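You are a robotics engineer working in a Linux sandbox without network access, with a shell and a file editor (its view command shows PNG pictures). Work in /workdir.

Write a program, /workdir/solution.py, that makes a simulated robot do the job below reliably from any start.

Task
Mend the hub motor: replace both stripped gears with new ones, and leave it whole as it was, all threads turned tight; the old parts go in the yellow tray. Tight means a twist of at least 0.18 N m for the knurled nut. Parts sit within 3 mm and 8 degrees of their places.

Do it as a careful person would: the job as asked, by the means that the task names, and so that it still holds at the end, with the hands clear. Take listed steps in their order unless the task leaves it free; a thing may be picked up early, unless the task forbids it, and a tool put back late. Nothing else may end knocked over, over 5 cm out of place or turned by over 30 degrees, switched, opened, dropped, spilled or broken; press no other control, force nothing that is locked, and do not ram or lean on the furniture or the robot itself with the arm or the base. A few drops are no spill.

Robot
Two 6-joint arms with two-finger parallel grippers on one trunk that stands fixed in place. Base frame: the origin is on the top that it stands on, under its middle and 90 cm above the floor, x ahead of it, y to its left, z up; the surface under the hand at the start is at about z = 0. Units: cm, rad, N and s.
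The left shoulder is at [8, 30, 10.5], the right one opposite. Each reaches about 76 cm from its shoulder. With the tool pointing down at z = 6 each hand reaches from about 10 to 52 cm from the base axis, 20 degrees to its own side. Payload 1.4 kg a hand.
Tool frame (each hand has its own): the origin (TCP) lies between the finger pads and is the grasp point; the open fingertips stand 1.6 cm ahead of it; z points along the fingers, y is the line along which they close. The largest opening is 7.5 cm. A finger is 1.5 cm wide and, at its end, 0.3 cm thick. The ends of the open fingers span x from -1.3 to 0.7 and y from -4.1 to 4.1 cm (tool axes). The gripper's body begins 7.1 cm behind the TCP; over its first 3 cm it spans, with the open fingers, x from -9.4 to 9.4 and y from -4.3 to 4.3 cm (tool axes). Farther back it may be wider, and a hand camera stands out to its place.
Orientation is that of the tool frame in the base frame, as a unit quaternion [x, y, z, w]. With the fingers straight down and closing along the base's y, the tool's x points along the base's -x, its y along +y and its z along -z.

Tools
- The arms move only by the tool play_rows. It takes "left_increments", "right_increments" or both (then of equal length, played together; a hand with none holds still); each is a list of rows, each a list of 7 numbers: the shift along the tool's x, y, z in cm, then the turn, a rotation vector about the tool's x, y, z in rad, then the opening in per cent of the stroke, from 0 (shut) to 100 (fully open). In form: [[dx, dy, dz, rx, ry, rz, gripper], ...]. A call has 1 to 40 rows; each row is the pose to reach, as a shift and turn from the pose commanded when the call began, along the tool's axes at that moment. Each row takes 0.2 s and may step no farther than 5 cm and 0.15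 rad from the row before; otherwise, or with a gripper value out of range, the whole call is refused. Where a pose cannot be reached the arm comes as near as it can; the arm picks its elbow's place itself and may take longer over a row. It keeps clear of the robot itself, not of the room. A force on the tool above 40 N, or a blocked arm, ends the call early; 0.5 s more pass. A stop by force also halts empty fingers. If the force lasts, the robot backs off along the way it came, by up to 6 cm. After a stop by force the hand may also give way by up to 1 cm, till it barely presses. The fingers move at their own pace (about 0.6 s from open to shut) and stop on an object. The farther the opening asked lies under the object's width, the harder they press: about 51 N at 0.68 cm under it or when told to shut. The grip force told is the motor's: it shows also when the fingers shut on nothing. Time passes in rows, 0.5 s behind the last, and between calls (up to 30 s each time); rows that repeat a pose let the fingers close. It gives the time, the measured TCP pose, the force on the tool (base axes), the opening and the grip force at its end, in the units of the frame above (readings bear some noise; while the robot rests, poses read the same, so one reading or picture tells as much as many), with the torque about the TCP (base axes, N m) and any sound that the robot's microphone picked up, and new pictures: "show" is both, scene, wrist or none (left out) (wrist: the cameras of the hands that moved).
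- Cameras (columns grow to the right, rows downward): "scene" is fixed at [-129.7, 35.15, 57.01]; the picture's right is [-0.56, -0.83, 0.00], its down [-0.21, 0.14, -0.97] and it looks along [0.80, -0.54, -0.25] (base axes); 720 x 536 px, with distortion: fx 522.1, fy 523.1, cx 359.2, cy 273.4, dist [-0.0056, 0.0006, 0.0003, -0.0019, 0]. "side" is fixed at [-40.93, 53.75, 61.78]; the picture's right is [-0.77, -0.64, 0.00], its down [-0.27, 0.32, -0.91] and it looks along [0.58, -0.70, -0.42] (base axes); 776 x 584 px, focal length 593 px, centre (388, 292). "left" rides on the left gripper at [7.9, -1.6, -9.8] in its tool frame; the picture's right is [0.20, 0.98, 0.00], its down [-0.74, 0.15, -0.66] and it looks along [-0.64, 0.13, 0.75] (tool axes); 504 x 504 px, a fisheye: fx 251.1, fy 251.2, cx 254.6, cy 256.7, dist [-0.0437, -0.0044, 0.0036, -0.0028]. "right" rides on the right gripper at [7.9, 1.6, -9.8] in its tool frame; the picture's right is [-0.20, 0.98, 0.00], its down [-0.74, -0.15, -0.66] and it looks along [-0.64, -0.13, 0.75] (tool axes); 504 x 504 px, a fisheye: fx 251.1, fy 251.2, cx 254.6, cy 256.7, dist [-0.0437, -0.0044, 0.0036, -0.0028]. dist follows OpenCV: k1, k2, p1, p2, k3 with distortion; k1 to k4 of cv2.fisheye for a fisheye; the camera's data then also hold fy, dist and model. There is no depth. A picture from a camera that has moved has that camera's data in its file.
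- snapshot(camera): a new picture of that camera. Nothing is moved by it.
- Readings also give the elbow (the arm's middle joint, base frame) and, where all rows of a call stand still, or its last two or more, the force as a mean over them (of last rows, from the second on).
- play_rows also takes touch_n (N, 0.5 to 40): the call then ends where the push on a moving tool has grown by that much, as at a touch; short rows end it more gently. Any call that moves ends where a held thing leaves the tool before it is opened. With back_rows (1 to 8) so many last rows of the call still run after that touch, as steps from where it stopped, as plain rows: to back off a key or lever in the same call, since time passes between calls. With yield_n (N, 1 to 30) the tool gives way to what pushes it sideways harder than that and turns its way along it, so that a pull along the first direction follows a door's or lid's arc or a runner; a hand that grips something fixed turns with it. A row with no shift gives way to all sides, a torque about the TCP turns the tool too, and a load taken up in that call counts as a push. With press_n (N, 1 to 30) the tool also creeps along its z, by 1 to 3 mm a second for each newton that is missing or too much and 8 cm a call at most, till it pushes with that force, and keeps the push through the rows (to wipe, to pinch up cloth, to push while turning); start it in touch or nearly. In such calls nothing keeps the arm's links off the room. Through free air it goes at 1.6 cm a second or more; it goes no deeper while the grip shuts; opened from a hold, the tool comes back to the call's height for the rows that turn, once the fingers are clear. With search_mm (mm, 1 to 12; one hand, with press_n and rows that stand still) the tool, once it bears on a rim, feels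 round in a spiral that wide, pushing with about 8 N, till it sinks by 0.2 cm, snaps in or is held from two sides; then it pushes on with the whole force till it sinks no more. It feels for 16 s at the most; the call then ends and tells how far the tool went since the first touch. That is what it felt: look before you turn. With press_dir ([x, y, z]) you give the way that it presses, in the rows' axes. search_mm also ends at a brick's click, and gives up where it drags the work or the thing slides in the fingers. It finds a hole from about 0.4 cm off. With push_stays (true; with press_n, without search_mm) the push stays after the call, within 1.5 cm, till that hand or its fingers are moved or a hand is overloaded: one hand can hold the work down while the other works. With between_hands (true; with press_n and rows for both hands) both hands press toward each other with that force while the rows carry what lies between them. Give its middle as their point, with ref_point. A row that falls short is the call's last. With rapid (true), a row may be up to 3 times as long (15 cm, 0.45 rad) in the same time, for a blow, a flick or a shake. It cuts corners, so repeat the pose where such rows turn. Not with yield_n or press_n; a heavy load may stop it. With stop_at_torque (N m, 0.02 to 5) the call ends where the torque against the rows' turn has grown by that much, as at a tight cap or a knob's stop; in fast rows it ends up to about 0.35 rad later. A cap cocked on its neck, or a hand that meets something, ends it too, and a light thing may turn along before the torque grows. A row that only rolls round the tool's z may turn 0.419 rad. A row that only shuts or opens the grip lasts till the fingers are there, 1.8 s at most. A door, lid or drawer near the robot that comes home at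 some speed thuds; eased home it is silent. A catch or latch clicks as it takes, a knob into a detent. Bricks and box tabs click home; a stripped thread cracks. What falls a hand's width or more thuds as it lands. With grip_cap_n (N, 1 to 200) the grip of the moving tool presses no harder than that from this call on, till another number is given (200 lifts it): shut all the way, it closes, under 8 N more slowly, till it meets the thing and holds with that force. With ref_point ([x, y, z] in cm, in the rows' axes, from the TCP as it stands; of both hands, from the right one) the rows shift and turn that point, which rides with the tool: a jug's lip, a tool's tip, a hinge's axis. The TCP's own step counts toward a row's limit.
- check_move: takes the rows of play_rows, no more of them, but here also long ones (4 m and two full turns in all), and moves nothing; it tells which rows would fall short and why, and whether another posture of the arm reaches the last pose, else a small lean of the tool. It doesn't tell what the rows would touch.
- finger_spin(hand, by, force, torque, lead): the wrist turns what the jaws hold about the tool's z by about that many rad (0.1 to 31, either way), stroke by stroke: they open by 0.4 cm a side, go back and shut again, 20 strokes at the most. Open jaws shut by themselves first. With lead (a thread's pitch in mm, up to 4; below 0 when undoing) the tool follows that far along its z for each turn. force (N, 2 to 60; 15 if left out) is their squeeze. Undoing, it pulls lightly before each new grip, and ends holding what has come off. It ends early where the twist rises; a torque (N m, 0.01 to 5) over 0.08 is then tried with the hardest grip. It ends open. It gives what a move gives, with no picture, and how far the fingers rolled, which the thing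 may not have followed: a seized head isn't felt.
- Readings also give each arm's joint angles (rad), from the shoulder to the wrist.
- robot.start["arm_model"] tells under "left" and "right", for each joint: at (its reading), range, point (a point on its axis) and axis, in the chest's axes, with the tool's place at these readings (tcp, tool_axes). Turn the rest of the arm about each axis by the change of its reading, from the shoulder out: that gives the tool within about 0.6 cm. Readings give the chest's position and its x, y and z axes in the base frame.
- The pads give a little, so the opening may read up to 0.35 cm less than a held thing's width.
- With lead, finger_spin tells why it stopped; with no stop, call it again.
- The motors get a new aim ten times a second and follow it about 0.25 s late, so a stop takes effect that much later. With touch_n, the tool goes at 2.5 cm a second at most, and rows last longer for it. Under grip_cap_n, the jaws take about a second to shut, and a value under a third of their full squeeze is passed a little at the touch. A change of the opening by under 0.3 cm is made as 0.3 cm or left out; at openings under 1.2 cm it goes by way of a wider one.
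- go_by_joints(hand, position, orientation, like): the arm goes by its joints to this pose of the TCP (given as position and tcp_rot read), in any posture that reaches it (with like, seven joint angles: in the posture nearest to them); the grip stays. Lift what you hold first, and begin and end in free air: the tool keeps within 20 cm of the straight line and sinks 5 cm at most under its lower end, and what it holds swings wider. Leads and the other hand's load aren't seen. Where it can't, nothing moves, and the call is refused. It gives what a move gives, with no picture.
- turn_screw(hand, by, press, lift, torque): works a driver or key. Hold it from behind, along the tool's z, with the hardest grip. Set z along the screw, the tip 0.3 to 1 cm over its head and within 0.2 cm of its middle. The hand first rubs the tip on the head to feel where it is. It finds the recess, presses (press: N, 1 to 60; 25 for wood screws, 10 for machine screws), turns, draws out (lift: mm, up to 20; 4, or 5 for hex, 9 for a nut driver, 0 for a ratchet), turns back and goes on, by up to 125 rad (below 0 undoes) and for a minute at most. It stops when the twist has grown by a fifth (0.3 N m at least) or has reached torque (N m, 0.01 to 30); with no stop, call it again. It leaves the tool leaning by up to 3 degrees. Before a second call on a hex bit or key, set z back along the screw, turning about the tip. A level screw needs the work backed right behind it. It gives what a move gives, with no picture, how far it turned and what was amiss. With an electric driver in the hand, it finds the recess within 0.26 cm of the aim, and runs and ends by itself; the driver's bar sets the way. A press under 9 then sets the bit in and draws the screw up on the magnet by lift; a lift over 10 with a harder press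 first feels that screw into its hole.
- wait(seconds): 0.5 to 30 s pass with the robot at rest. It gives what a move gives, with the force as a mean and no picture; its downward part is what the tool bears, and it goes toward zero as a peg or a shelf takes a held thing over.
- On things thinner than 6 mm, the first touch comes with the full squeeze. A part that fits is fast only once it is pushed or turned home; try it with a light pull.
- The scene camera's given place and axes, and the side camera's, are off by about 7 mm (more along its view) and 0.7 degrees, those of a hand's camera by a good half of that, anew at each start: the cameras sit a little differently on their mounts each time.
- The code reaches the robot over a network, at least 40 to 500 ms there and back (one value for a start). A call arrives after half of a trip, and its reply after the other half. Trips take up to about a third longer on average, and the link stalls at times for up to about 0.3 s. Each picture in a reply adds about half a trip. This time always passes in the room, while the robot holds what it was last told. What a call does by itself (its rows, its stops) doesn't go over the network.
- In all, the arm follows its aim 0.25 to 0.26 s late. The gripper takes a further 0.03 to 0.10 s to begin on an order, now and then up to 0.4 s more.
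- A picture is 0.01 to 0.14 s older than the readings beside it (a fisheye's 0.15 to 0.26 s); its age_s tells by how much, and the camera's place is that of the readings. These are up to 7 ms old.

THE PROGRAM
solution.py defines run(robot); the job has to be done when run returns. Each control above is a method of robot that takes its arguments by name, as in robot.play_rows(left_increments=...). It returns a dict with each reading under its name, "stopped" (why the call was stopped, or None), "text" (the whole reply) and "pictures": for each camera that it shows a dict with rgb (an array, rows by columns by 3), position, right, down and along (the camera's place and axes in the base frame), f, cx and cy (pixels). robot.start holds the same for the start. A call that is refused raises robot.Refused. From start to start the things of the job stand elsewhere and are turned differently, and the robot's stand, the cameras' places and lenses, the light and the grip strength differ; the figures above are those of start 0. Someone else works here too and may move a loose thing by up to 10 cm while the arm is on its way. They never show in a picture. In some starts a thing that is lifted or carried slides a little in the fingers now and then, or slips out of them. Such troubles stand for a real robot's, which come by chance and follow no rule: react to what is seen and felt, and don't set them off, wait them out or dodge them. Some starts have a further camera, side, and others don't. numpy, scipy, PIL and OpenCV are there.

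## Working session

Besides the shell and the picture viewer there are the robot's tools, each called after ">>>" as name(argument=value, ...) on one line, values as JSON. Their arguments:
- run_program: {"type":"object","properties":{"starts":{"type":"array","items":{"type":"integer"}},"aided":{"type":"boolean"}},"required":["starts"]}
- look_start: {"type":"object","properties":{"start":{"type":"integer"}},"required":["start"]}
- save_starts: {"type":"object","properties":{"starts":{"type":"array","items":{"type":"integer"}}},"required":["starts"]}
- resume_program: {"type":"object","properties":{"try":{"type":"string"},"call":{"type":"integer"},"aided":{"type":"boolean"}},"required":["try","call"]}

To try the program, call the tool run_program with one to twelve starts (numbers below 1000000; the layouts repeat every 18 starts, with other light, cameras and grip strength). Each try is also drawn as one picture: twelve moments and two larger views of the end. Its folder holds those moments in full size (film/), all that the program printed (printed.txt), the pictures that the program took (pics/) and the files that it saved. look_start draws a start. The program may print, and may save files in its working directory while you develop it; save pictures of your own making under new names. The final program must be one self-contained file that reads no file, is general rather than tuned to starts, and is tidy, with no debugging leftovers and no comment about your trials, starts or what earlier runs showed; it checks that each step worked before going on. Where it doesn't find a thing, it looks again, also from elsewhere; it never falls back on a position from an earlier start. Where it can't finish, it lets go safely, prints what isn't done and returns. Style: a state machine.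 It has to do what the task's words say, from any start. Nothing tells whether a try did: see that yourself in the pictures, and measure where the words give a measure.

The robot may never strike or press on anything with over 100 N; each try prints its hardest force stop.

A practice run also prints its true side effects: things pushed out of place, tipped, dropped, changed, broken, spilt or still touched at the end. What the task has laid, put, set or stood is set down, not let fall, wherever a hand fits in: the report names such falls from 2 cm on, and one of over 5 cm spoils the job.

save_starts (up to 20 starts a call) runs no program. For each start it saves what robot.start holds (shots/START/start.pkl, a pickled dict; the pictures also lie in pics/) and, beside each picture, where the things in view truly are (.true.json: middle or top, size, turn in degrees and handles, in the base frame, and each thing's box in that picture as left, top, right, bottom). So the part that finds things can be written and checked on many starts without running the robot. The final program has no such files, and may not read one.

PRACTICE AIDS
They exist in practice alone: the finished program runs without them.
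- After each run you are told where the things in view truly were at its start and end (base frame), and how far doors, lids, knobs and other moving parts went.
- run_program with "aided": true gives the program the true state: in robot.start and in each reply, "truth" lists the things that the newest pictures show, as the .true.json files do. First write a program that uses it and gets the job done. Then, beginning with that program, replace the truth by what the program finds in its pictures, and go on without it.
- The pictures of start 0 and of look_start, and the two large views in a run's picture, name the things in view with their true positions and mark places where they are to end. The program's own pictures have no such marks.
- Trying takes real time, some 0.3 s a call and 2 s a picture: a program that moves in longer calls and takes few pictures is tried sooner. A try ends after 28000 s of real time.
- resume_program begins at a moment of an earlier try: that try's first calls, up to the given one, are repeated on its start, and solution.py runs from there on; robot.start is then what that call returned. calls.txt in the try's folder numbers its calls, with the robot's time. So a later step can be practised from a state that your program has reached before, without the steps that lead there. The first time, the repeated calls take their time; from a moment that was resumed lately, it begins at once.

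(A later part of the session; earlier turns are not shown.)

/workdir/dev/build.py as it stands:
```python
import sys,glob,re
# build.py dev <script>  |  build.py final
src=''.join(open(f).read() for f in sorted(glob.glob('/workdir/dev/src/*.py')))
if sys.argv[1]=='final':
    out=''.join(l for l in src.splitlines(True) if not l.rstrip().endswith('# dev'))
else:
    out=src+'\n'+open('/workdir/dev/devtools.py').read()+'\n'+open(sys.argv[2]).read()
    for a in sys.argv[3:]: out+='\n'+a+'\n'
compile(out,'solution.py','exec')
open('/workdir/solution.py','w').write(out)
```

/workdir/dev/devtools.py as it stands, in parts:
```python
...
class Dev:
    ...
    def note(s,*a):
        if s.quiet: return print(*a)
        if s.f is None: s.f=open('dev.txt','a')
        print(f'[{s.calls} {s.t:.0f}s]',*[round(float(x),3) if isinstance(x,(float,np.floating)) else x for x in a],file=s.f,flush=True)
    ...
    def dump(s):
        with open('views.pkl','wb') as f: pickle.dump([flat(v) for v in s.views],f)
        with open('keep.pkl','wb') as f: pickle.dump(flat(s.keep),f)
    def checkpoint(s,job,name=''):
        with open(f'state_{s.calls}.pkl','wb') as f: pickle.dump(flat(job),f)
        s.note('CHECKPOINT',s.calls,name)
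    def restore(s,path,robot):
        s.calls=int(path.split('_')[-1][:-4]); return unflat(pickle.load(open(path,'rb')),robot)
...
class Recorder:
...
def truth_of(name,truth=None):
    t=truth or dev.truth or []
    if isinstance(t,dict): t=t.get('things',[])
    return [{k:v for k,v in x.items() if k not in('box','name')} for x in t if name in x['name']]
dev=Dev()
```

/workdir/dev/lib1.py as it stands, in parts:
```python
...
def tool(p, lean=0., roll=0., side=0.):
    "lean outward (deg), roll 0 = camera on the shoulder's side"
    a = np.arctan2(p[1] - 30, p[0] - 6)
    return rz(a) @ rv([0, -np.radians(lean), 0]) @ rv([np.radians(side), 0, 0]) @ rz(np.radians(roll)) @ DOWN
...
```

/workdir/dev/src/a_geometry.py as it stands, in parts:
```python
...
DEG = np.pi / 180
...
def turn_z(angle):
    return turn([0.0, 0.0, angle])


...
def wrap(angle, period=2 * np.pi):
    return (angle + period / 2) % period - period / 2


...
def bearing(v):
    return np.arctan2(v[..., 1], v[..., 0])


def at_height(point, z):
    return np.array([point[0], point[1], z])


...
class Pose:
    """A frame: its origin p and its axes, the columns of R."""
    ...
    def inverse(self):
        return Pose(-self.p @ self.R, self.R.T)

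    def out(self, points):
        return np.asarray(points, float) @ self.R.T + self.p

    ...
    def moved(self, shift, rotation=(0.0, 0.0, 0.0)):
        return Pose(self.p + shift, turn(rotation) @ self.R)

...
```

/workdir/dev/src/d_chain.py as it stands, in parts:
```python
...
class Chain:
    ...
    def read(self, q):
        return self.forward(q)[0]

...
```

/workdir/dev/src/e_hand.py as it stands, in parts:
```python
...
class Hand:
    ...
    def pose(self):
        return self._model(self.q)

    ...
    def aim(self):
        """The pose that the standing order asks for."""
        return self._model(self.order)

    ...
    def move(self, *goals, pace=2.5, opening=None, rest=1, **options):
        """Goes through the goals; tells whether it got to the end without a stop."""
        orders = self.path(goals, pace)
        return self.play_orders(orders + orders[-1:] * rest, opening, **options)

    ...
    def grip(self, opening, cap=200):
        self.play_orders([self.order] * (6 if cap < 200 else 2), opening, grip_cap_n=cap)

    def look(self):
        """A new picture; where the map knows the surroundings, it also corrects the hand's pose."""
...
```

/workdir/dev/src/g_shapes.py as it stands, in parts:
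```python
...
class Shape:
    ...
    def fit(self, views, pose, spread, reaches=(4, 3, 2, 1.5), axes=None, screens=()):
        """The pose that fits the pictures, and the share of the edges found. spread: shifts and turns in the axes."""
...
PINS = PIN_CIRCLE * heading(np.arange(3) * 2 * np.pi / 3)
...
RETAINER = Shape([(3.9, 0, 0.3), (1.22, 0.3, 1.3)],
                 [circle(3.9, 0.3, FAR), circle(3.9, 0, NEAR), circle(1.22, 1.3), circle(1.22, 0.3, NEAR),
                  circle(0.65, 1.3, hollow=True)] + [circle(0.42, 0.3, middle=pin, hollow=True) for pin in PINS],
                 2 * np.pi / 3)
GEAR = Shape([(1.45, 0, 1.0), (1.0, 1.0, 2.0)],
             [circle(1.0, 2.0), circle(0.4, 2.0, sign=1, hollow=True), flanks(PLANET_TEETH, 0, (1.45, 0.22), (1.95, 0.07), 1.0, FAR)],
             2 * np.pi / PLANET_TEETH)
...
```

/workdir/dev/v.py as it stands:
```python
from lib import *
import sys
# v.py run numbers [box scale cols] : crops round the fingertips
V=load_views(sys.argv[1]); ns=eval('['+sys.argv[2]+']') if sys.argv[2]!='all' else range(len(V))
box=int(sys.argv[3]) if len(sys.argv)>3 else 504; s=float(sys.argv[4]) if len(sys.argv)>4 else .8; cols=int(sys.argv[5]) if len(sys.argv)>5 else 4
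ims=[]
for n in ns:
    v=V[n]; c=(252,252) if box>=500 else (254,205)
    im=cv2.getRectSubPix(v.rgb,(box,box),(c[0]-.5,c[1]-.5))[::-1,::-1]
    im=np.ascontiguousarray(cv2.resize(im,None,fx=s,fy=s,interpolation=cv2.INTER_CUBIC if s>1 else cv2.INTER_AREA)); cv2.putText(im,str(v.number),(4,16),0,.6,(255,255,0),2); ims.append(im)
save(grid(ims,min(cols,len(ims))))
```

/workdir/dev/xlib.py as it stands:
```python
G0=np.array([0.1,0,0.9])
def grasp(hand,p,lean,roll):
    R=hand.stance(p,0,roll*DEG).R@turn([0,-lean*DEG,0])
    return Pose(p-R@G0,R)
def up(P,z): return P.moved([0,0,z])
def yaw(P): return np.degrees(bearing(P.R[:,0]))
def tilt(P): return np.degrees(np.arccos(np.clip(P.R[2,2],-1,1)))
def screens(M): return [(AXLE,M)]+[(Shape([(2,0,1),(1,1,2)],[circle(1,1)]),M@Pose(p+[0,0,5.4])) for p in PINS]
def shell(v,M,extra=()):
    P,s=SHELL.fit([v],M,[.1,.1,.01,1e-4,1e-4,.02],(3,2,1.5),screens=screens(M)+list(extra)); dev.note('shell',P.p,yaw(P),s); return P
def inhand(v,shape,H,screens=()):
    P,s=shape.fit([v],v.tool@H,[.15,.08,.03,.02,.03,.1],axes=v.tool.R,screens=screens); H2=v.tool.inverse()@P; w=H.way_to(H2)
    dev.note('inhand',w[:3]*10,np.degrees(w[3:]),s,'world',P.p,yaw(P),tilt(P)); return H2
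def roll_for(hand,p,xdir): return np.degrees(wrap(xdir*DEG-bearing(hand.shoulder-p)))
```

```bash
cd /workdir/dev; grep -v "view\|centre\|look" ../runs/013_start0/dev.txt | cut -c1-170 | sed 's/ \+/ /g'; python v.py 013 "*range(0,15)" 150 2.0 5
```

```text
[285 0s] gear [23.68 14.97 0.78] -161.581 0.761
[285 0s] target yaw 154.828
[286 504s] at [23.65 14.71 6.03] lag [-0.58 -1.57 1.36] [-0.3 -0.1 -0.8] F [-1.7 1.8 0.3] Tz -0.07 w 3.28 0.1 
[288 506s] at [23.72 14.9 3.37] lag [-1.14 -1.68 1.48] [-0.1 0.2 -0.5] F [ 0.6 -0.2 0.9] Tz 0.01 w 3.28 0.0 
[290 509s] at [23.71 14.89 3.28] lag [-0.93 -1.44 0.86] [-0.2 0.1 -0.4] F [-0.1 -0.7 0.8] Tz -0.03 w 1.87 29.1 
[291 509s] inhand [ 0.09 0.12 -0.01] [-0.32 -0.92 -0.8 ] 0.75 world [23.68 14.98 0.79] -160.777 0.968
[292 511s] at [23.68 14.93 5.1 ] lag [-1.28 -0.2 -2.39] [ 0.1 0.4 -0.4] F [ 0.2 -0.2 -0.8] Tz 0.0 w 1.87 29.6 
[293 511s] inhand [-0.16 -0.09 0.01] [ 0.25 -0.02 0.85] 0.756 world [23.7 14.95 2.63] -161.466 0.681
[294 513s] at [23.58 14.96 11.49] lag [-1.54 0.59 -3.8 ] [ 0.1 0.4 -0.1] F [-0.4 0.6 -1.5] Tz -0.02 w 1.87 29.4 
[295 515s] at [29.43 7.94 11.88] lag [-0.33 0.78 -0.82] [-0. -0.5 -0.6] F [-1.9 2.2 -1.3] Tz -0.04 w 1.87 29.4 
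[296 515s] inhand [-0.18 -0.17 0.01] [ 0.46 -0.97 0.75] 0.714 world [29.43 7.94 9.39] -155.108 1.52
[296 515s] shell [31.99 6.36 -0.43] -89.56 0.592
[296 515s] CHECKPOINT 296 
[296 515s] TEST (0, 0) 0
[297 517s] at [29.44 7.78 11.71] lag [-0.08 -0.26 0.33] [-0.2 -0.2 -0.6] F [-2.1 1.6 -1.1] Tz -0.03 w 1.87 29.8 
[298 518s] at [29.36 7.83 10.56] lag [-0.8 0.06 0.92] [-0.1 -0.1 -0.5] F [ 1.3 -0.5 0.9] Tz -0.04 w 1.87 30.2 
[299 519s] at [29.36 7.79 10.39] lag [-1.7 -0.07 0.27] [ 0.2 0.1 -0.4] F [-1.2 1.8 0.1] Tz -0.03 w 1.87 30.0 
[300 520s] at [29.5 7.81 10.38] lag [-2.07 -1.17 -0.67] [ 0.3 0.1 -0.3] F [ 0.1 0.2 -0.2] Tz -0.02 w 1.87 29.1 
[301 522s] at [29.48 7.79 10.4 ] lag [-1.33 -0.96 -1.29] [0.3 0. 0.1] F [ 0.5 -0.8 0.1] Tz -0.01 w 1.87 30.0 
[302 523s] at [29.43 7.79 10.42] lag [-1.5 -1.31 -1.68] [ 0.1 0.2 -0.3] F [ 3.5 -3.3 0.1] Tz 0.0 w 1.87 29.8 
[303 523s] inhand [ 0.33 0.36 -0.01] [ 0.03 1.98 -1.56] 0.667 world [29.27 7.83 7.95] -152.546 2.193
[303 523s] shell [32.02 6.36 -0.43] -89.461 0.575
[303 523s] OFFSET [ 1.13 0.76 29.72] 1.197
[304 525s] at [29.43 7.69 9.9 ] lag [-0.58 -1.45 -0.05] [ 0.1 0.1 -0.2] F [ 0.4 -0.2 1.3] Tz 0.01 w 1.87 29.4 
[304 525s] now [ 0.43 0.84 24.46]
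[305 527s] at [29.47 7.75 9.34] lag [-0.75 -1.21 1.73] [ 0.1 -0.3 -0.4] F [-0.5 -0.7 1. ] Tz 0.04 w 1.87 29.6 
[305 527s] now [ 0.3 0.05 18.89]
[306 529s] at [29.46 7.76 8.61] lag [-0.73 -1.07 1.05] [ 0.1 -0.1 -0.3] F [ 0.9 -0.9 0.5] Tz 0.0 w 1.87 29.7 
[306 529s] now [ 0.43 0.02 11.6 ]
[307 531s] at [29.48 7.74 8.03] lag [-0.52 -1.17 1.32] [ 0. -0.3 -0.3] F [ 0.7 -0.1 0.8] Tz -0.01 w 1.87 29.6 
[307 531s] now [0.12 0.1 5.73]
[308 532s] at [29.47 7.75 7.5 ] lag [-0.52 -0.88 1.9 ] [ 0.1 -0.2 -0.3] F [1.1 0.4 1.5] Tz 0.0 w 1.87 29.4 
[308 532s] now [ 0.3 -0. 0.42]
[309 532s] inhand [-0.2 -0.41 -0.04] [ 0.62 -0.88 1.17] 0.524 world [29.39 7.81 5.03] -153.676 0.981
[310 536s] at [29.34 7.74 10.47] lag [-1.29 -0.56 -4.69] [ 0.1 0.7 -0.1] F [-0.4 -0.2 -0.8] Tz -0.01 w 1.87 29.8 
[310 536s] TEST (0.1, 0) 0
[311 537s] at [29.23 7.79 11.19] lag [-1.28 -0.32 -4.5 ] [ 0.1 0.7 -0.1] F [-0.3 0.3 -0.3] Tz 0.0 w 1.87 29.5 
[312 538s] at [29.18 7.79 10.27] lag [-1.72 -0.4 -1.75] [ 0.1 0.7 -0.2] F [ 1.9 0.3 -0.7] Tz -0.06 w 1.87 29.8 
[313 540s] at [29.33 7.84 10.36] lag [-2. -0.32 -2.89] [ 0.4 0.8 -0.4] F [ 0.7 -0.1 -1.3] Tz 0.0 w 1.87 29.6 
[314 541s] at [29.36 7.77 10.52] lag [-2.12 -0.99 -2.13] [ 0.2 0.5 -0.5] F [ 0.8 -0.5 -0.5] Tz -0.03 w 1.87 29.6 
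[315 542s] at [29.39 7.86 10.53] lag [-2.38 -1.32 -1.21] [-0. 0.2 -0.4] F [-1.2 0.9 -0.3] Tz 0.0 w 1.87 29.5 
[316 543s] at [29.39 7.87 10.51] lag [-2.01 -0.72 -0.52] [-0.1 0.1 -0.2] F [-1.4 2. -1. ] Tz 0.03 w 1.87 30.0 
[317 543s] inhand [0.42 0.25 0.01] [-0.67 0.41 -1.19] 0.625 world [29.3 7.98 8.03] -152.426 0.778
[317 543s] shell [32. 6.36 -0.43] -89.661 0.675
[317 543s] OFFSET [ 1.52 -0.68 30.55] 1.318
[318 545s] at [29.41 7.83 10.01] lag [-1.03 -0.82 1.34] [-0.1 0. -0.1] F [-4. 2.3 -0.3] Tz 0.08 w 1.87 29.9 
[318 545s] now [ 0.85 -0.56 25.6 ]
[319 547s] at [29.45 7.81 9.31] lag [-1.5 -1.83 1.56] [-0.2 -0.1 -0.3] F [-0.5 -0.8 0.6] Tz 0.01 w 1.87 29.1 
[319 547s] now [ 0.34 -0.53 18.64]
[320 548s] at [29.47 7.79 8.59] lag [-0.96 -1.54 1.4 ] [-0.1 0.1 -0.2] F [ 0. -0.3 1. ] Tz 0.04 w 1.87 29.6 
[320 548s] now [ 0.16 -0.48 11.43]
[321 550s] at [29.45 7.81 8. ] lag [-1.12 -1.36 1.41] [-0.1 0. -0.2] F [0.1 0.1 0.7] Tz -0.01 w 1.87 30.0 
[321 550s] now [ 0.4 -0.55 5.53]
[322 552s] at [29.45 7.76 7.46] lag [-1.21 -1.81 2.08] [-0.1 0. -0.2] F [0.4 0.1 1.4] Tz 0.03 w 1.87 29.9 
[322 552s] now [ 0.19 -0.1 0.08]
[323 552s] inhand [-0.46 -0.22 -0.01] [ 0.79 -0.85 1.33] 0.683 world [29.39 7.84 4.98] -153.738 0.57
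[324 555s] at [29.32 7.78 10.73] lag [-1.22 0.1 -2.14] [-0.1 0. -0.1] F [-1.6 1.1 -1.4] Tz -0.01 w 1.87 29.4 
[324 555s] TEST (0, 0.1) 0
[325 556s] at [29.27 7.71 11.43] lag [-1.26 0.28 -2.16] [-0.1 0. -0.1] F [-0.7 0.7 -1.8] Tz -0.03 w 1.87 29.8 
[326 558s] at [29.3 7.68 10.46] lag [-0.98 0.02 0.2 ] [-0.2 -0.1 -0.1] F [ 0.6 -0.2 0.9] Tz -0.03 w 1.87 29.2 
[327 559s] at [29.31 7.67 10.41] lag [-1.74 0.05 0.02] [-0.3 -0.1 -0.2] F [-1.2 1.4 0.1] Tz -0.04 w 1.87 29.8 
[328 560s] at [29.31 7.78 10.32] lag [-1.99 0.03 -0.33] [-0. -0.1 -0.3] F [-1.2 1.7 -0.7] Tz -0.01 w 1.87 29.2 
[329 561s] at [29.43 7.69 10.39] lag [-1. -0.19 -0.38] [ 0.2 -0.2 -0.2] F [-6.1 5. -2.9] Tz 0.01 w 1.87 29.8 
[330 562s] at [29.41 7.67 10.4 ] lag [-1.41 -0.87 -0.98] [ 0.3 0. -0.3] F [-0.2 0.4 -0.6] Tz 0.01 w 1.87 29.9 
[331 562s] inhand [ 0.09 0.08 -0.05] [-0.47 -0.69 -0.34] 0.595 world [29.39 7.75 7.94] -153.341 0.723
[331 562s] shell [32. 6.34 -0.43] -89.631 0.602
[331 562s] OFFSET [-0.36 0.65 29.66] 0.402
[332 565s] at [29.45 7.67 9.88] lag [-1.37 -0.69 0.67] [ 0.3 0. -0.3] F [ 0.8 -0.6 0.9] Tz -0.01 w 1.87 29.2 
[332 565s] now [-0.32 0.58 24.4 ]
[333 566s] at [29.45 7.69 9.18] lag [-1.44 -0.59 0.74] [ 0.3 0. -0.3] F [ 0.4 -1.3 0.7] Tz -0.01 w 1.87 29.7 
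[333 566s] now [-0.18 0.48 17.41]
[334 568s] at [29.49 7.69 8.58] lag [-0.98 -0.61 1.76] [ 0.2 -0.2 -0.3] F [-0.2 0.4 0.7] Tz -0.01 w 1.87 29.9 
[334 568s] now [-0.69 0.23 11.36]
[335 570s] at [29.49 7.69 8.01] lag [-1. -0.48 1.99] [ 0.2 -0.2 -0.3] F [-1.5 -1. 0.9] Tz 0.03 w 1.87 29.4 
[335 570s] now [-0.67 0.16 5.67]
[336 571s] at [29.5 7.69 7.48] lag [-1.01 -0.65 2.8 ] [ 0.1 -0.3 -0.3] F [-0.3 0.2 1.7] Tz -0.01 w 1.87 29.4 
[336 571s] now [-0.8 0.15 0.41]
[337 571s] inhand [-0.28 -0.22 -0.1 ] [ 0.07 -0.33 0.49] 0.738 world [29.43 7.78 5.04] -153.754 1.146
[338 575s] at [29.37 7.7 10.8 ] lag [-0.57 -0.17 -1.37] [ 0.2 -0.3 0.1] F [-1.4 1.1 -1.4] Tz 0.02 w 1.87 29.4 
[338 575s] TEST (0.2, 0) 0
[339 576s] at [29.27 7.84 11.32] lag [-0.61 -0.43 -3.03] [ 0.4 -0.1 -0.1] F [ 0. 1.4 -1.4] Tz 0.0 w 1.87 29.7 
[340 577s] at [29.31 7.82 10.39] lag [-0.31 -0.92 -0.42] [ 0.3 -0.1 -0. ] F [ 1.5 -1.1 1.1] Tz -0.01 w 1.87 30.0 
[341 578s] at [29.21 7.9 10.27] lag [-1.8 -1.13 -2.05] [0.3 0.2 0. ] F [ 1.9 -1.3 1.4] Tz 0.05 w 1.87 29.8 
[342 580s] at [29.22 7.91 10.31] lag [-2.73 -0.77 -3.37] [0.3 0.6 0. ] F [-0.4 -0.1 -0.7] Tz 0.06 w 1.87 29.5 
[343 581s] at [29.38 7.82 10.49] lag [-1.73 -1.36 -2.47] [ 0.2 0.3 -0.1] F [-0.1 -0.5 -0.5] Tz -0.03 w 1.87 29.0 
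[344 582s] at [29.37 7.83 10.49] lag [-1.11 -1.76 -1.85] [ 0.1 0.1 -0.3] F [-0.4 1. -0.6] Tz -0.01 w 1.87 30.0 
[345 582s] inhand [-0.07 0.04 -0.06] [-0.16 -0.85 0.28] 0.591 world [29.38 7.84 8.05] -154.263 1.202
[345 582s] shell [32.01 6.34 -0.43] -89.616 0.663
[345 582s] OFFSET [ 0.35 -0.02 30.81] -0.52
[346 584s] at [29.46 7.77 10.01] lag [-0.97 -1.92 0.11] [ 0. 0. -0.3] F [ 5.1 -3.1 2. ] Tz -0.01 w 1.87 30.1 
[346 584s] now [ 0.16 0.05 25.84]
[347 586s] at [29.46 7.77 9.26] lag [-0.48 -1.36 -0.38] [ 0. 0.1 -0.2] F [-3.3 2.5 -0.4] Tz 0.03 w 1.87 29.7 
[347 586s] now [ 0.08 0.01 18.35]
[348 588s] at [29.49 7.76 8.68] lag [-0.67 -2.05 0.98] [-0.1 -0.1 -0.3] F [ 1.1 -1. 1.3] Tz 0.05 w 1.87 30.1 
[348 588s] now [-0.26 0.02 12.59]
[349 589s] at [29.48 7.77 8.13] lag [-0.7 -1.85 1.43] [-0.1 -0.1 -0.3] F [ 0.3 -0.5 1. ] Tz 0.04 w 1.87 29.7 
[349 589s] now [-0.2 -0.05 7.11]
[350 591s] at [29.48 7.78 7.62] lag [-1.13 -2.3 2.34] [-0.2 -0.2 -0.4] F [-0.2 0.3 0.5] Tz 0.0 w 1.87 29.9 
[350 591s] now [-0.23 -0.11 1.99]
[351 591s] inhand [0.31 0.13 0.03] [-0.44 1.02 -0.36] 0.61 world [29.37 7.84 5.16] -153.921 0.756
[352 594s] at [29.38 7.65 10.78] lag [-0.72 -0.22 -1.57] [ 0.1 -0.1 -0.2] F [-0.2 -0.7 -0.4] Tz 0.01 w 1.87 29.2 
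[352 594s] TEST (0, 0.2) 0
[353 595s] at [29.35 7.67 11.39] lag [-1.02 0.36 -2.38] [ 0.1 -0.1 -0.5] F [-1. 0.8 -1.4] Tz 0.02 w 1.87 29.7 
[354 597s] at [29.42 7.62 10.56] lag [-0.39 -0.19 1.37] [-0. -0.3 -0.5] F [ 0.5 -1.2 0.7] Tz -0.04 w 1.87 29.9 
[355 598s] at [29.35 7.54 10.47] lag [-0.78 -0.33 1.78] [-0.1 -0.2 -0.8] F [0.3 1.1 0.6] Tz -0.04 w 1.87 29.6 
[356 599s] at [29.39 7.55 10.3 ] lag [-1.68 -1.34 0.52] [-0.1 -0.1 -0.6] F [-1.7 2.8 -0.5] Tz -0.03 w 1.87 29.9 
[357 600s] at [29.37 7.57 10.31] lag [-1.66 -0.99 -0.74] [-0.1 0. -0.2] F [0.6 1.1 0.4] Tz 0.0 w 1.87 29.4 
[358 601s] at [29.44 7.54 10.46] lag [-1.5 -1.5 -0.41] [-0.2 0. -0.3] F [-1.9 2. -1.4] Tz 0.04 w 1.87 29.9 
[359 601s] inhand [-0.27 0.06 -0.05] [-0.22 -0.58 -0.36] 0.605 world [29.37 7.59 7.94] -153.506 0.71
[359 601s] shell [32. 6.34 -0.44] -89.661 0.602
[359 601s] OFFSET [-1.02 2.22 29.72] 0.237
[360 604s] at [29.46 7.56 9.91] lag [-1.29 -1.24 1.6 ] [-0.1 -0. -0.3] F [ 0.3 -1.8 1.8] Tz 0.03 w 1.87 29.5 
[360 604s] now [-0.96 1.87 24.9 ]
[361 606s] at [29.47 7.63 9.23] lag [-1.2 -0.36 2. ] [ 0. -0.1 -0.4] F [-0.1 -0.3 1.3] Tz 0.03 w 1.87 30.2 
[361 606s] now [-0.73 1.13 18.09]
[362 607s] at [29.48 7.68 8.53] lag [-1.34 -0.18 1.94] [ 0.1 -0.2 -0.4] F [ 0. 0.5 -0.1] Tz -0.03 w 1.87 29.6 
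[362 607s] now [-0.53 0.65 11.12]
[363 609s] at [29.47 7.66 7.91] lag [-1.1 -0.14 1.88] [-0. -0.2 -0.4] F [0.1 0.2 1.5] Tz 0.0 w 1.87 29.4 
[363 609s] now [-0.64 0.9 4.94]
[364 610s] at [29.49 7.65 7.46] lag [-1.22 -0.22 3.31] [-0. -0.2 -0.5] F [-0.2 0. 2.1] Tz -0.01 w 1.87 29.8 
[364 610s] now [-0.87 0.9 0.37]
[365 610s] inhand [ 0.18 -0.01 -0.01] [0.01 0.44 0.13] 0.619 world [29.4 7.82 5.03] -153.673 0.637
[366 614s] at [29.34 7.72 10.51] lag [-1.28 -0.48 -3.99] [ 0.3 0.3 -0. ] F [-1.1 -0.2 -1.5] Tz -0.01 w 1.87 29.7 
[366 614s] TEST (0, 0) 3
[367 615s] at [29.46 7.79 11.2 ] lag [-1.37 -0.83 -4.11] [ 0.3 0.2 -1.1] F [-0.5 0.1 -1.2] Tz -0.03 w 1.87 29.6 
[368 616s] at [29.43 7.71 10.29] lag [-0.84 -0.83 -1.27] [ 0.2 -0.1 -0.6] F [ 0.8 -2.1 0.4] Tz -0.03 w 1.87 29.7 
[369 618s] at [29.5 7.82 10.32] lag [-1.67 -1.24 -2.32] [ 0.2 0.2 -0.9] F [-0.5 0.9 -1. ] Tz -0.03 w 1.87 29.5 
[370 619s] at [29.49 7.76 10.36] lag [-1.41 -0.98 -2.88] [ 0.2 0.3 -0.7] F [ 1.1 -0.9 0.4] Tz -0.03 w 1.87 29.3 
[371 620s] at [29.5 7.74 10.42] lag [-1.16 -0.98 -2.83] [ 0.2 0.3 -0.4] F [-0.9 0.6 -1.6] Tz -0.01 w 1.87 29.5 
[372 621s] at [29.5 7.74 10.43] lag [-1.21 -1.32 -2.73] [ 0.2 0.4 -0.3] F [-0.4 0. -0.3] Tz -0.02 w 1.87 30.1 
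[373 621s] inhand [ 0.12 -0.12 0. ] [0.48 1.2 0.47] 0.571 world [29.36 7.66 8. ] -151.166 1.408
[373 621s] shell [32.02 6.34 -0.44] -89.555 0.603
[373 621s] OFFSET [-0.34 1.64 30.42] 2.578
[374 623s] at [29.47 7.65 9.93] lag [-1.27 -1.15 -0.92] [ 0.1 0.3 -0.3] F [ 1.6 -1.6 0.9] Tz -0.01 w 1.87 30.0 
[374 623s] now [-0.09 1.54 25.23]
[375 625s] at [29.5 7.7 9.24] lag [-0.6 -0.09 -0.9 ] [ 0.3 0.2 -0.2] F [ 1.6 -1.3 0.2] Tz -0.04 w 1.87 30.1 
[375 625s] now [-0.17 0.91 18.24]
[376 627s] at [29.48 7.71 8.58] lag [-1.46 -0.72 -0.52] [ 0.2 0.2 -0.3] F [ 0.5 -0.3 1.3] Tz -0.03 w 1.87 29.8 
[376 627s] now [ 0.04 0.84 11.67]
[377 628s] at [29.49 7.71 8.08] lag [-1.23 -0.55 0.5 ] [ 0.2 0.1 -0.3] F [ 0.6 -1.1 1.1] Tz -0.04 w 1.87 29.8 
[377 628s] now [-0.12 0.83 6.63]
[378 630s] at [29.5 7.71 7.67] lag [-1.14 -0.49 2.6 ] [ 0.1 0. -0.2] F [ 2.4 -1.6 1.4] Tz -0.01 w 1.87 29.8 
[378 630s] now [-0.27 0.83 2.62]
[379 630s] inhand [-0.23 0.14 -0.09] [ 0.5 -1.27 0.01] 0.535 world [29.42 7.84 5.24] -151.093 1.132
[380 633s] at [29.44 7.7 10.86] lag [-0.77 -0.82 -0.74] [-0.1 -0.2 0.2] F [1. 0.3 1.1] Tz 0.03 w 1.87 30.1 
[380 633s] TEST (0, 0) -3
[381 634s] at [29.44 7.67 11.54] lag [-0.4 -0.55 -0.66] [-0.3 -0.1 0.2] F [ 3.5 -3.4 0.7] Tz 0.1 w 1.87 29.3 
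[382 636s] at [29.37 7.67 10.42] lag [-1.11 -0.55 0.15] [-0.1 0.1 -0. ] F [-0.4 1.9 -0.6] Tz 0.03 w 1.87 29.8 
[383 637s] at [29.37 7.69 10.42] lag [-2. -0.63 0.38] [-0.1 0.2 -0.2] F [0. 0. 0.3] Tz 0.04 w 1.87 29.4 
[384 638s] at [29.5 7.73 10.3 ] lag [-2.02 -0.85 -0.68] [-0.1 0.2 -0.3] F [ 5.3 -4.7 1.8] Tz -0.09 w 1.87 30.4 
[385 640s] at [29.54 7.74 10.26] lag [-1.55 -0.9 -2.17] [ 0. 0.1 -0.4] F [-1.3 1.4 -1.7] Tz 0.02 w 1.87 29.0 
[386 641s] at [29.49 7.76 10.3 ] lag [-1.13 -1.17 -2.75] [ 0. -0.1 -0.5] F [ 0.5 -0.4 -0.3] Tz 0.01 w 1.87 29.6 
[387 641s] inhand [ 0.38 -0.25 0. ] [-0.15 0.82 -0.19] 0.595 world [29.46 7.79 7.78] -156.608 0.767
[387 641s] shell [32.01 6.35 -0.45] -89.751 0.625
[387 641s] OFFSET [-0.8 0.13 28.29] -2.864
[388 643s] at [29.58 7.7 9.74] lag [-1.24 -1.19 -0.53] [-0. -0.1 -0.5] F [ 1.2 -1.9 0.5] Tz -0.05 w 1.87 29.6 
[388 643s] now [-0.75 0.09 23.46]
[389 645s] at [29.53 7.75 8.97] lag [-1.62 -0.58 -1.38] [ 0.1 0. -0.5] F [ 0.3 0.3 -0.7] Tz -0.02 w 1.87 29.5 
[389 645s] now [-0.04 -0.13 15.75]
[390 646s] at [29.58 7.72 8.42] lag [-1.18 -0.95 0.21] [-0.1 -0.1 -0.5] F [ 1. -0.9 1.7] Tz 0.02 w 1.87 29.5 
[390 646s] now [-0.7 -0.05 10.24]
[391 648s] at [29.58 7.71 7.9 ] lag [-1.1 -1.02 1. ] [-0.2 -0.3 -0.4] F [0.5 0. 0.4] Tz -0.04 w 1.87 30.1 
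[391 648s] now [-0.87 0. 4.99]
[392 650s] at [29.59 7.71 7.43] lag [-1.04 -1.1 2.35] [-0.2 -0.3 -0.4] F [ 1.3 -0.2 1.6] Tz -0.01 w 1.87 29.6 
[392 650s] now [-0.99 -0.01 0.36]
[393 650s] inhand [-0.05 0.22 0. ] [-0.68 -0.29 -0.72] 0.667 world [29.38 7.84 5.07] -155.77 0.84
[394 653s] at [29.44 7.7 10.56] lag [-0.31 -0.31 -3.14] [ 0.4 0.1 -0.8] F [-0.9 0.4 -1.2] Tz -0.02 w 1.87 29.3 
```

View /workdir/pics/m.png

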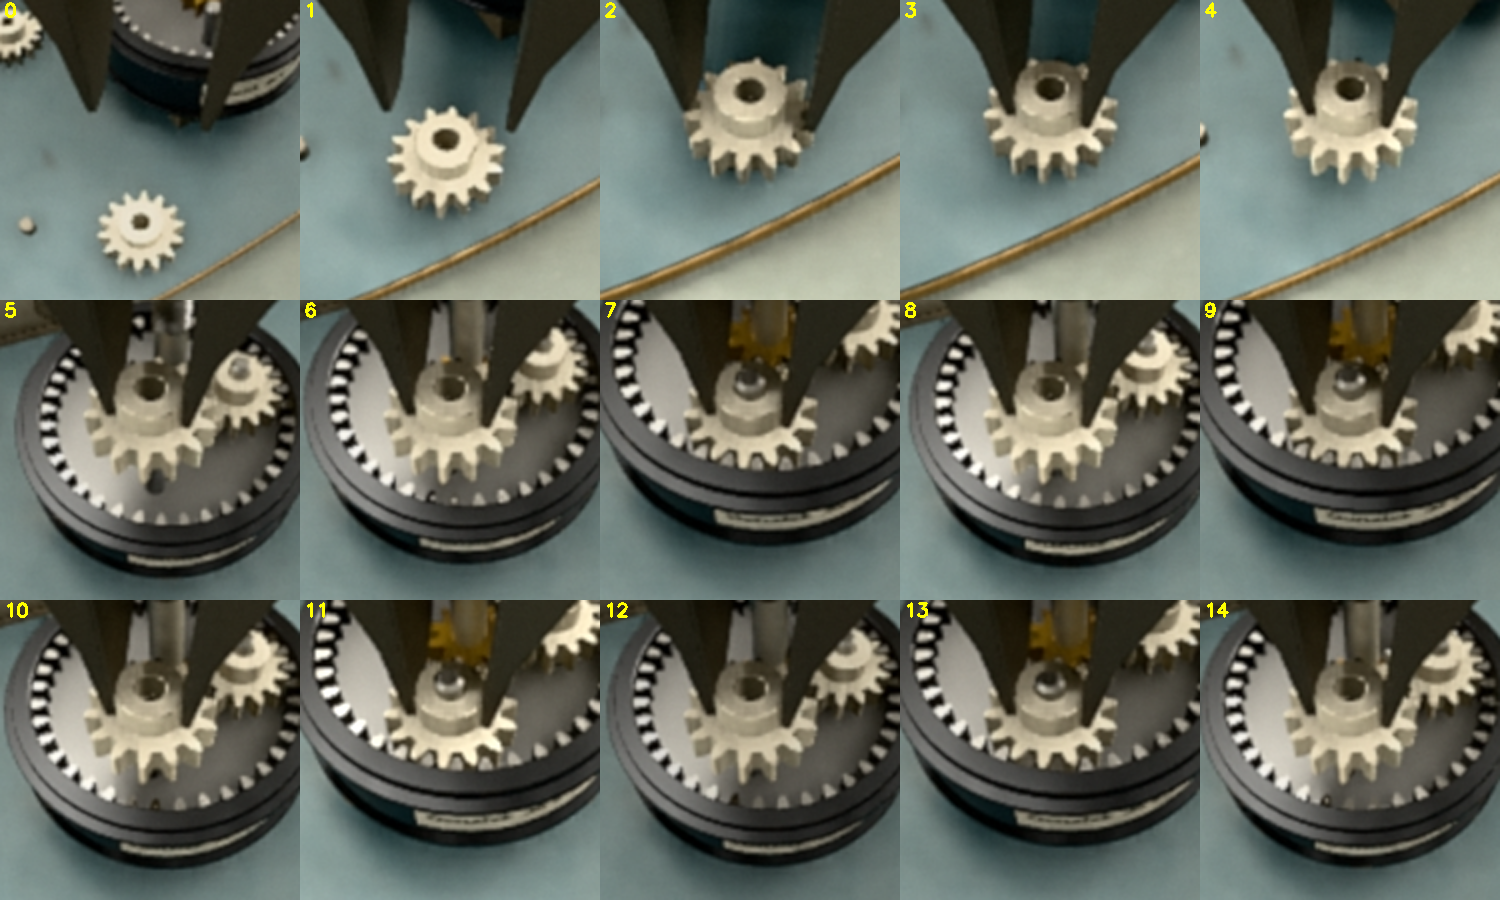

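```bash
cd /workdir/dev; cat > x8.py <<'E'
exec(open('/workdir/dev/xlib.py').read())
def run(robot):
    robot=Recorder(robot)
    try:
        S=dev.restore('/workdir/runs/013_start0/state_296.pkl',robot); hand,face,M,H,T=[S[k] for k in 'hand face M H T'.split()]
        b=face[2]-9.2; per=GEAR.period; k=2; phi=bearing(PINS[k]@M.R.T)
        def goal(z,d=(0,0),a=0):
            P=Pose(T.p+[0,0,z]+turn_z(phi)@[d[0],d[1],0],turn_z(a*DEG)@T.R); F=hand.pose@H
            P=Pose(P.p,turn_z(bearing(F.R[:,0])+wrap(bearing(P.R[:,0])-bearing(F.R[:,0]),per)))
            return P@H.inverse()
        for d,a in (((.3,0),0),((-.3,0),0),((0,-.3),0),((.45,0),0),((0,0),5),((0,0),-7),((0,0),0)):
            hand.move(goal(4.4,d,a),pace=1); hand.move(goal(3.4,d,a),pace=.5); lag=at_height(hand.aim.p-hand.pose.p,0)
            hand.move(goal(2.9,d,a).moved(lag),pace=.3); v=hand.look(); H=inhand(v,GEAR,H)
            F=v.tool@H
            dev.note('TEST',d,a,'OFFSET',(F.p-T.p)@turn_z(phi)*10,np.degrees(wrap(bearing(F.R[:,0])-bearing(T.R[:,0]),per)))
            for z in (1.7,.4,-.4):
                hand.move(goal(z,d,a).moved(lag),pace=.25); F=hand.pose@H; dev.note('     now',(F.p-T.p)@turn_z(phi)*10,np.degrees(wrap(bearing(F.R[:,0])-bearing(T.R[:,0]),per)),hand.force)
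                if (hand.pose.p-hand.aim.p)[2]>.6: break
            v=hand.look(); H=inhand(v,GEAR,H)
            if d==(0,0) and a==0: break
            hand.move(goal(3.5),pace=.4)
        hand.grip(2.8); hand.move(up(hand.aim,6),pace=1); hand.look(); dev.note(truth_of('planet'))
        dev.checkpoint(S)
    finally:
        dev.dump()
E
python build.py dev x8.py
```

```text
(no output)
```

>>> resume_program(try="013_start0", call=296, aided=true)

```text
start 0: the program ran to its end; ended at 596 s after 59 calls; force stops 0; side effects: none; picture: runs/014_start0/film.png
truly, at the start (base frame, cm): planet gear middle [23.5, 15.0, 2.2], turned -175.0 degrees; planet gear middle [38.1, 15.9, 2.2], turned 86.0 degrees; motor cover middle [31.8, 6.3, 8.6], turned -90.0 degrees; seal spacer middle [31.8, 6.3, 10.9], turned -90.0 degrees; knurled nut middle [31.8, 6.3, 11.9], turned -90.0 degrees; yellow tray top [36.2, -21.1, 1.6], turned -90.0 degrees; scrap tray middle [36.2, -21.1, 2.7], turned -90.0 degrees; crimp press sliding table middle [54.0, -36.0, 3.8], slid to 12.0 (shut 0.0, open 12.0); wheel hub bearing middle [32.0, -47.0, 4.1], slid to 0.0 (shut 0.0, open 0.7); wheel hub middle [32.0, -47.0, 1.9], turned 0.0 degrees; motor shell middle [31.8, 6.3, 7.3], turned -90.0 degrees; programmer speed limit dial middle [59.5, -12.2, 6.6], turned to 0.0 degrees (shut 0.0, open 120.0); crimp press ram middle [66.5, -36.0, 16.7], slid to -0.0 (shut 0.0, open 3.6); pack charger mode dial middle [58.8, 25.3, 7.4], turned to 0.0 degrees (shut 0.0, open 120.0); wheel hub bearing middle [26.0, -56.0, 4.1], slid to 0.0 (shut 0.0, open 0.7); wheel hub middle [26.0, -56.0, 1.9], turned 0.0 degrees
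truly, at the end (base frame, cm): planet gear middle [31.7, 3.3, 6.4], turned -90.0 degrees; planet gear middle [29.1, 7.8, 6.4], turned -166.0 degrees; planet gear middle [38.1, 15.9, 2.2], turned 86.0 degrees; gear retainer middle [25.2, 46.8, 0.6], turned -6.0 degrees; motor cover middle [37.9, 41.4, 1.8], turned -27.0 degrees; seal spacer middle [29.1, 32.8, 0.5], turned -44.0 degrees; knurled nut middle [22.2, 35.9, 0.6], turned -97.0 degrees; stripped gear middle [38.3, -20.0, 2.6], turned 86.0 degrees; stripped gear middle [34.4, -19.9, 2.6], turned -72.0 degrees; yellow tray top [36.2, -21.1, 1.6], turned -90.0 degrees; motor shell middle [31.7, 6.3, 7.3], turned -90.0 degrees; scrap tray middle [36.2, -21.1, 2.7], turned -90.0 degrees; motor repair board middle [31.4, -1.9, 1.4], turned -90.0 degrees; crimp press sliding table middle [54.0, -36.0, 3.8], slid to 12.0 (shut 0.0, open 12.0); motor leaflet middle [48.2, 3.0, 14.9], turned -90.0 degrees; wheel hub bearing middle [32.0, -47.0, 4.1], slid to 0.0 (shut 0.0, open 0.7)
truly, parts that move: crimp press sliding table slides from 0 (shut) to 120 (open) mm: 120 at the start, 120 to 120 on the way, 120 at the end; wheel hub bearing slides from 0 (shut) to 7 (open) mm: 0 at the start, 0 to 0 on the way, 0 at the end; programmer speed limit dial turns from 0 (shut) to 120 (open) degrees: 0 at the start, 0 to 0 on the way, 0 at the end; crimp press ram slides from 0 (shut) to 36 (open) mm: -0 at the start, -0 to -0 on the way, -0 at the end; pack charger mode dial turns from 0 (shut) to 120 (open) degrees: 0 at the start, 0 to 0 on the way, 0 at the end
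```

```bash
cd /workdir/dev; grep -v "view\|look\|  at " ../runs/014_start0/dev.txt | cut -c1-400 | sed 's/ \+/ /g'
```

```text
[300 519s] inhand [ 0.03 0.12 -0.02] [-0.14 0.33 -0.85] 0.537 world [28.98 7.98 7.99] -153.092 0.424
[300 519s] TEST (0.3, 0) 0 OFFSET [ 3.84 0.99 30.1 ] 0.651
[301 522s] now [ 3.02 0.66 24.53] 0.063 [ 2. -1.5 5.4]
[302 522s] inhand [ 0.09 -0.13 -0.05] [ 0.41 -0.29 0.15] 0.643 world [29.02 7.93 7.52] -153.932 1.094
[307 528s] inhand [-0.11 0.38 -0.03] [-1.08 -0.2 -0.88] 0.619 world [29.5 7.65 7.91] -153.108 0.971
[307 528s] TEST (-0.3, 0) 0 OFFSET [-2.31 1.23 29.33] 0.635
[308 530s] now [-1.94 -0.57 18.78] -0.152 [-0.4 0.1 2. ]
[309 532s] now [-1.49 -0.83 6.11] -0.142 [ 0. -1.1 0.4]
[310 534s] now [-1.61 -0.35 0.08] -0.256 [-0.1 -1.8 3. ]
[311 534s] inhand [-0.26 -0.47 -0.02] [ 0.13 -0.75 1.72] 0.568 world [29.45 7.81 5.01] -155.636 0.767
[316 542s] inhand [ 0.18 0.36 -0.06] [ 0.2 0.23 -1.05] 0.643 world [29.54 8.1 7.88] -153.195 0.129
[316 542s] TEST (0, -0.3) 0 OFFSET [-0.4 -2.86 29.08] 0.548
[317 544s] now [-1.33 -2.62 24.94] -0.136 [ 4.8 -5. 8.5]
[318 544s] inhand [-0.13 -0.42 -0.07] [ 0.84 -0.41 1.04] 0.773 world [29.53 8.07 7.52] -154.756 1.308
[323 550s] inhand [0.68 0.3 0.01] [-0.71 1.43 -1.14] 0.643 world [28.89 8.05 7.72] -152.708 1.735
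[323 550s] TEST (0.45, 0) 0 OFFSET [ 4.98 0.81 27.46] 1.035
[324 552s] now [ 3.22 0.98 24.87] 0.043 [ 1.4 -1.1 5.9]
[325 552s] inhand [-0.3 0.05 -0.06] [-0.04 -0.59 -0.16] 0.714 world [29.02 8.01 7.52] -153.573 1.327
[330 559s] inhand [ 0.16 -0.14 0.05] [0. 0.82 0.69] 0.6 world [29.27 7.7 7.7 ] -150.102 0.993
[330 559s] TEST (0, 0) 5 OFFSET [-0.06 1.96 27.21] 3.642
[331 561s] now [-0.37 0.79 14.79] 4.32 [ 1.6 -1.2 1. ]
[332 563s] now [-1.04 0.49 8.39] 4.351 [ 4.2 -3. 4.9]
[333 565s] now [-0.89 0.37 7.58] 4.15 [ 2.4 -2.6 7.9]
[334 565s] inhand [-0.17 0.11 -0.02] [-0.28 -0.68 0.73] 0.581 world [29.43 7.87 5.77] -150.405 1.624
[339 572s] inhand [-0.74 -0.86 -0.1 ] [ 1.35 -1.57 1.88] 0.511 world [29.31 7.74 7.83] -162.557 2.057
[339 572s] TEST (0, 0) -7 OFFSET [-0.21 1.42 28.5 ] -8.814
[340 575s] now [-0.24 0.49 16.96] -7.398 [-1.6 0.5 0.2]
[341 577s] now [-0.99 0.62 8.57] -7.293 [ 2.2 -2.3 4.4]
[342 578s] now [-1.53 0.94 7.08] -7.178 [ 1.8 -1.4 6.3]
[343 578s] inhand [0.67 0.23 0.03] [ 0.11 1.18 -2.47] 0.644 world [29.38 7.81 5.77] -158.176 0.265
[348 586s] inhand [-0.54 -0.02 -0.03] [ 0.13 -1.35 0.97] 0.622 world [29.3 7.72 7.65] -155.278 0.904
[348 586s] TEST (0, 0) 0 OFFSET [-0.2 1.67 26.73] -1.534
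[349 588s] now [-0.66 0.2 18.48] -0.469 [ 0.6 -0.7 1.1]
[350 590s] now [-0.71 0.75 7.6 ] -0.355 [ 0.7 -0.6 2.2]
[351 592s] now [-1.15 0.83 4.33] -0.327 [ 3. -3.1 9.8]
[352 592s] inhand [ 0.22 0.29 -0.04] [-0.57 0.35 -0.64] 0.795 world [29.4 7.83 5.48] -153.414 0.623
[355 596s] [{'centre': [31.7, 3.3, 6.4], 'size': [3.8, 3.9, 2.0], 'yaw': -90.0, 'tilt': 0, 'foot_top_z': [5.4, 7.4]}, {'centre': [29.1, 7.8, 6.4], 'size': [3.8, 3.9, 2.0], 'yaw': -166.0, 'tilt': 0, 'foot_top_z': [5.4, 7.4]}, {'centre': [38.1, 15.9, 2.2], 'size': [3.8, 3.9, 2.0], 'yaw': 86.0, 'tilt': 0, 'foot_top_z': [1.2, 3.2]}]
[355 596s] CHECKPOINT 355 
```

```bash
cd /workdir/dev; cat >> xlib.py <<'E'
def fetch(hand,shape,P,gz,lean,roll,cap,wide=1.3):
    p=P.out([0,0,gz]); g=grasp(hand,p,lean,roll)
    hand.move(up(g,6),opening=7.5); v=hand.look()
    for r in (8,5,3),(3,2,1.5):
        P,s=shape.fit([v],P,[.3,.3,.01,1e-4,1e-4,.05],r)
    dev.note('found',P.p,yaw(P),s)
    p=P.out([0,0,gz]); g=grasp(hand,p,lean,roll)
    hand.move(up(g,2),opening=2*shape.hub+wide); v=hand.look(); P,s=shape.fit([v],P,[.1,.1,.01,1e-4,1e-4,.05]); dev.note('found',P.p,yaw(P),s)
    p=P.out([0,0,gz]); g=grasp(hand,p,lean,roll); lag=hand.aim.p-hand.pose.p
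    hand.move(g.moved(lag),pace=.8); hand.grip(0,cap); v=hand.look(); H=inhand(v,shape,v.tool.inverse()@P)
    hand.move(up(g,2.5),pace=.6); v=hand.look(); return inhand(v,shape,H)
def aimfor(hand,shape,H,T,z,d=(0,0)):
    F=hand.pose@H; a=bearing(F.R[:,0])
    if shape.period: a+=wrap(bearing(T.R[:,0])-a,shape.period)
    return Pose(T.p+[d[0],d[1],z],turn_z(a))@H.inverse()
def insert(hand,shape,H,T,entry,stages,d=(0,0)):
    hand.move(aimfor(hand,shape,H,T,entry+1.5,d)); hand.move(aimfor(hand,shape,H,T,entry+.6,d),pace=.5); v=hand.look(); H=inhand(v,shape,H)
    lag=at_height(hand.aim.p-hand.pose.p,0); dev.note('TEST',d,'lag',lag*10,'aimtilt',tilt(hand.aim@H))
    for z in stages:
        hand.move(aimfor(hand,shape,H,T,z,d).moved(lag),pace=.3); F=hand.pose@H
        dev.note('     now',z,(F.p-T.p)*10,np.degrees(wrap(bearing(F.R[:,0])-bearing(T.R[:,0]),shape.period or 7)),tilt(F),hand.force)
        if (hand.pose.p-hand.aim.p)[2]>.6: break
    v=hand.look(); return inhand(v,shape,H)
E
cat > x9.py <<'E'
exec(open('/workdir/dev/xlib.py').read())
def run(robot):
    robot=Recorder(robot)
    try:
        S=dev.restore('/workdir/runs/014_start0/state_355.pkl',robot); hand,face,M=[S[k] for k in 'hand face M'.split()]
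        b=face[2]-9.2; per=GEAR.period
        M=shell(hand.look(),M)
        k=1; phi=bearing(PINS[k]@M.R.T); T=Pose(M.out(PINS[k]+[0,0,5.4]),turn_z(phi+per*(.5+[0,1/3,-1/3][k])))
        hand.move(grasp(hand,np.array([28,14,13.]),3,10))
        G=Pose([38.22,16.03,b+1.2],turn_z((86+180/14)*DEG))
        xdir=np.degrees(phi+135*DEG+wrap(bearing(G.R[:,0])-bearing(T.R[:,0]),per))
        H=fetch(hand,GEAR,G,1.68,0,roll_for(hand,G.p,xdir),30)
        hand.move(up(hand.aim,6)); H=insert(hand,GEAR,H,T,2.5,(2.8,1.7,.4,-.4))
        hand.grip(2.8); hand.move(up(hand.aim,4),pace=1); M=shell(hand.look(),M); dev.note(truth_of('planet'))
        hand.move(grasp(hand,np.array([34,14,13.]),3,10),grasp(hand,np.array([26,40,13.]),3,0))
        P=Pose([25.1,46.8,b],turn_z(-6*DEG)); dev.checkpoint(S)
        H=fetch(hand,RETAINER,P,1.05,15,0,30)
        hand.move(up(hand.aim,8),grasp(hand,np.array([29,20,15.5]),15,0),grasp(hand,at_height(M.p,15.5),15,0))
        T=Pose(M.out([0,0,7.4]),M.R)
        for d in ((.25,0),(0,.2),(0,0)):
            H=insert(hand,RETAINER,H,T,5.5,(5.8,4.8,3,1,.3,-.4),d)
            if d!=(0,0): hand.move(aimfor(hand,RETAINER,H,T,6.3),pace=.6)
        hand.grip(3.4); hand.move(up(hand.aim,6),pace=1); hand.look(); dev.note(truth_of('retainer'))
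        S['M']=M; dev.checkpoint(S)
    finally:
        dev.dump()
E
python build.py dev x9.py
```

```text
(no output)
```

>>> resume_program(try="014_start0", call=355, aided=true)

```text
start 0: the program ran to its end; ended at 689 s after 65 calls; force stops 0; side effects: none; picture: runs/015_start0/film.png
truly, at the start (base frame, cm): planet gear middle [23.5, 15.0, 2.2], turned -175.0 degrees; planet gear middle [38.1, 15.9, 2.2], turned 86.0 degrees; motor cover middle [31.8, 6.3, 8.6], turned -90.0 degrees; seal spacer middle [31.8, 6.3, 10.9], turned -90.0 degrees; knurled nut middle [31.8, 6.3, 11.9], turned -90.0 degrees; yellow tray top [36.2, -21.1, 1.6], turned -90.0 degrees; scrap tray middle [36.2, -21.1, 2.7], turned -90.0 degrees; crimp press sliding table middle [54.0, -36.0, 3.8], slid to 12.0 (shut 0.0, open 12.0); wheel hub bearing middle [32.0, -47.0, 4.1], slid to 0.0 (shut 0.0, open 0.7); wheel hub middle [32.0, -47.0, 1.9], turned 0.0 degrees; motor shell middle [31.8, 6.3, 7.3], turned -90.0 degrees; programmer speed limit dial middle [59.5, -12.2, 6.6], turned to 0.0 degrees (shut 0.0, open 120.0); crimp press ram middle [66.5, -36.0, 16.7], slid to -0.0 (shut 0.0, open 3.6); pack charger mode dial middle [58.8, 25.3, 7.4], turned to 0.0 degrees (shut 0.0, open 120.0); wheel hub bearing middle [26.0, -56.0, 4.1], slid to 0.0 (shut 0.0, open 0.7); wheel hub middle [26.0, -56.0, 1.9], turned 0.0 degrees
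truly, at the end (base frame, cm): planet gear middle [31.7, 3.3, 6.4], turned -90.0 degrees; planet gear middle [29.1, 7.8, 6.4], turned -166.0 degrees; planet gear middle [38.1, 15.9, 2.2], turned 86.0 degrees; gear retainer middle [31.8, 6.3, 8.0], turned -90.0 degrees; motor cover middle [37.9, 41.4, 1.8], turned -27.0 degrees; seal spacer middle [29.1, 32.8, 0.5], turned -44.0 degrees; knurled nut middle [22.2, 35.9, 0.6], turned -97.0 degrees; stripped gear middle [38.3, -20.0, 2.6], turned 86.0 degrees; stripped gear middle [34.4, -19.9, 2.6], turned -72.0 degrees; yellow tray top [36.2, -21.1, 1.6], turned -90.0 degrees; motor shell middle [31.7, 6.3, 7.3], turned -90.0 degrees; scrap tray middle [36.2, -21.1, 2.7], turned -90.0 degrees; motor leaflet middle [48.2, 2.9, 14.9], turned -90.0 degrees; motor repair board middle [31.4, -1.9, 1.4], turned -90.0 degrees; crimp press sliding table middle [54.0, -36.0, 3.8], slid to 12.0 (shut 0.0, open 12.0); wheel hub bearing middle [32.0, -47.0, 4.1], slid to 0.0 (shut 0.0, open 0.7)
truly, parts that move: crimp press sliding table slides from 0 (shut) to 120 (open) mm: 120 at the start, 120 to 120 on the way, 120 at the end; wheel hub bearing slides from 0 (shut) to 7 (open) mm: 0 at the start, 0 to 0 on the way, 0 at the end; programmer speed limit dial turns from 0 (shut) to 120 (open) degrees: 0 at the start, 0 to 0 on the way, 0 at the end; crimp press ram slides from 0 (shut) to 36 (open) mm: -0 at the start, -0 to -0 on the way, -0 at the end; pack charger mode dial turns from 0 (shut) to 120 (open) degrees: 0 at the start, 0 to 0 on the way, 0 at the end; service bench left top drawer slides from 0 (shut) to 368 (open) mm: 0 at the start, 0 to 0 on the way, 0 at the end
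```

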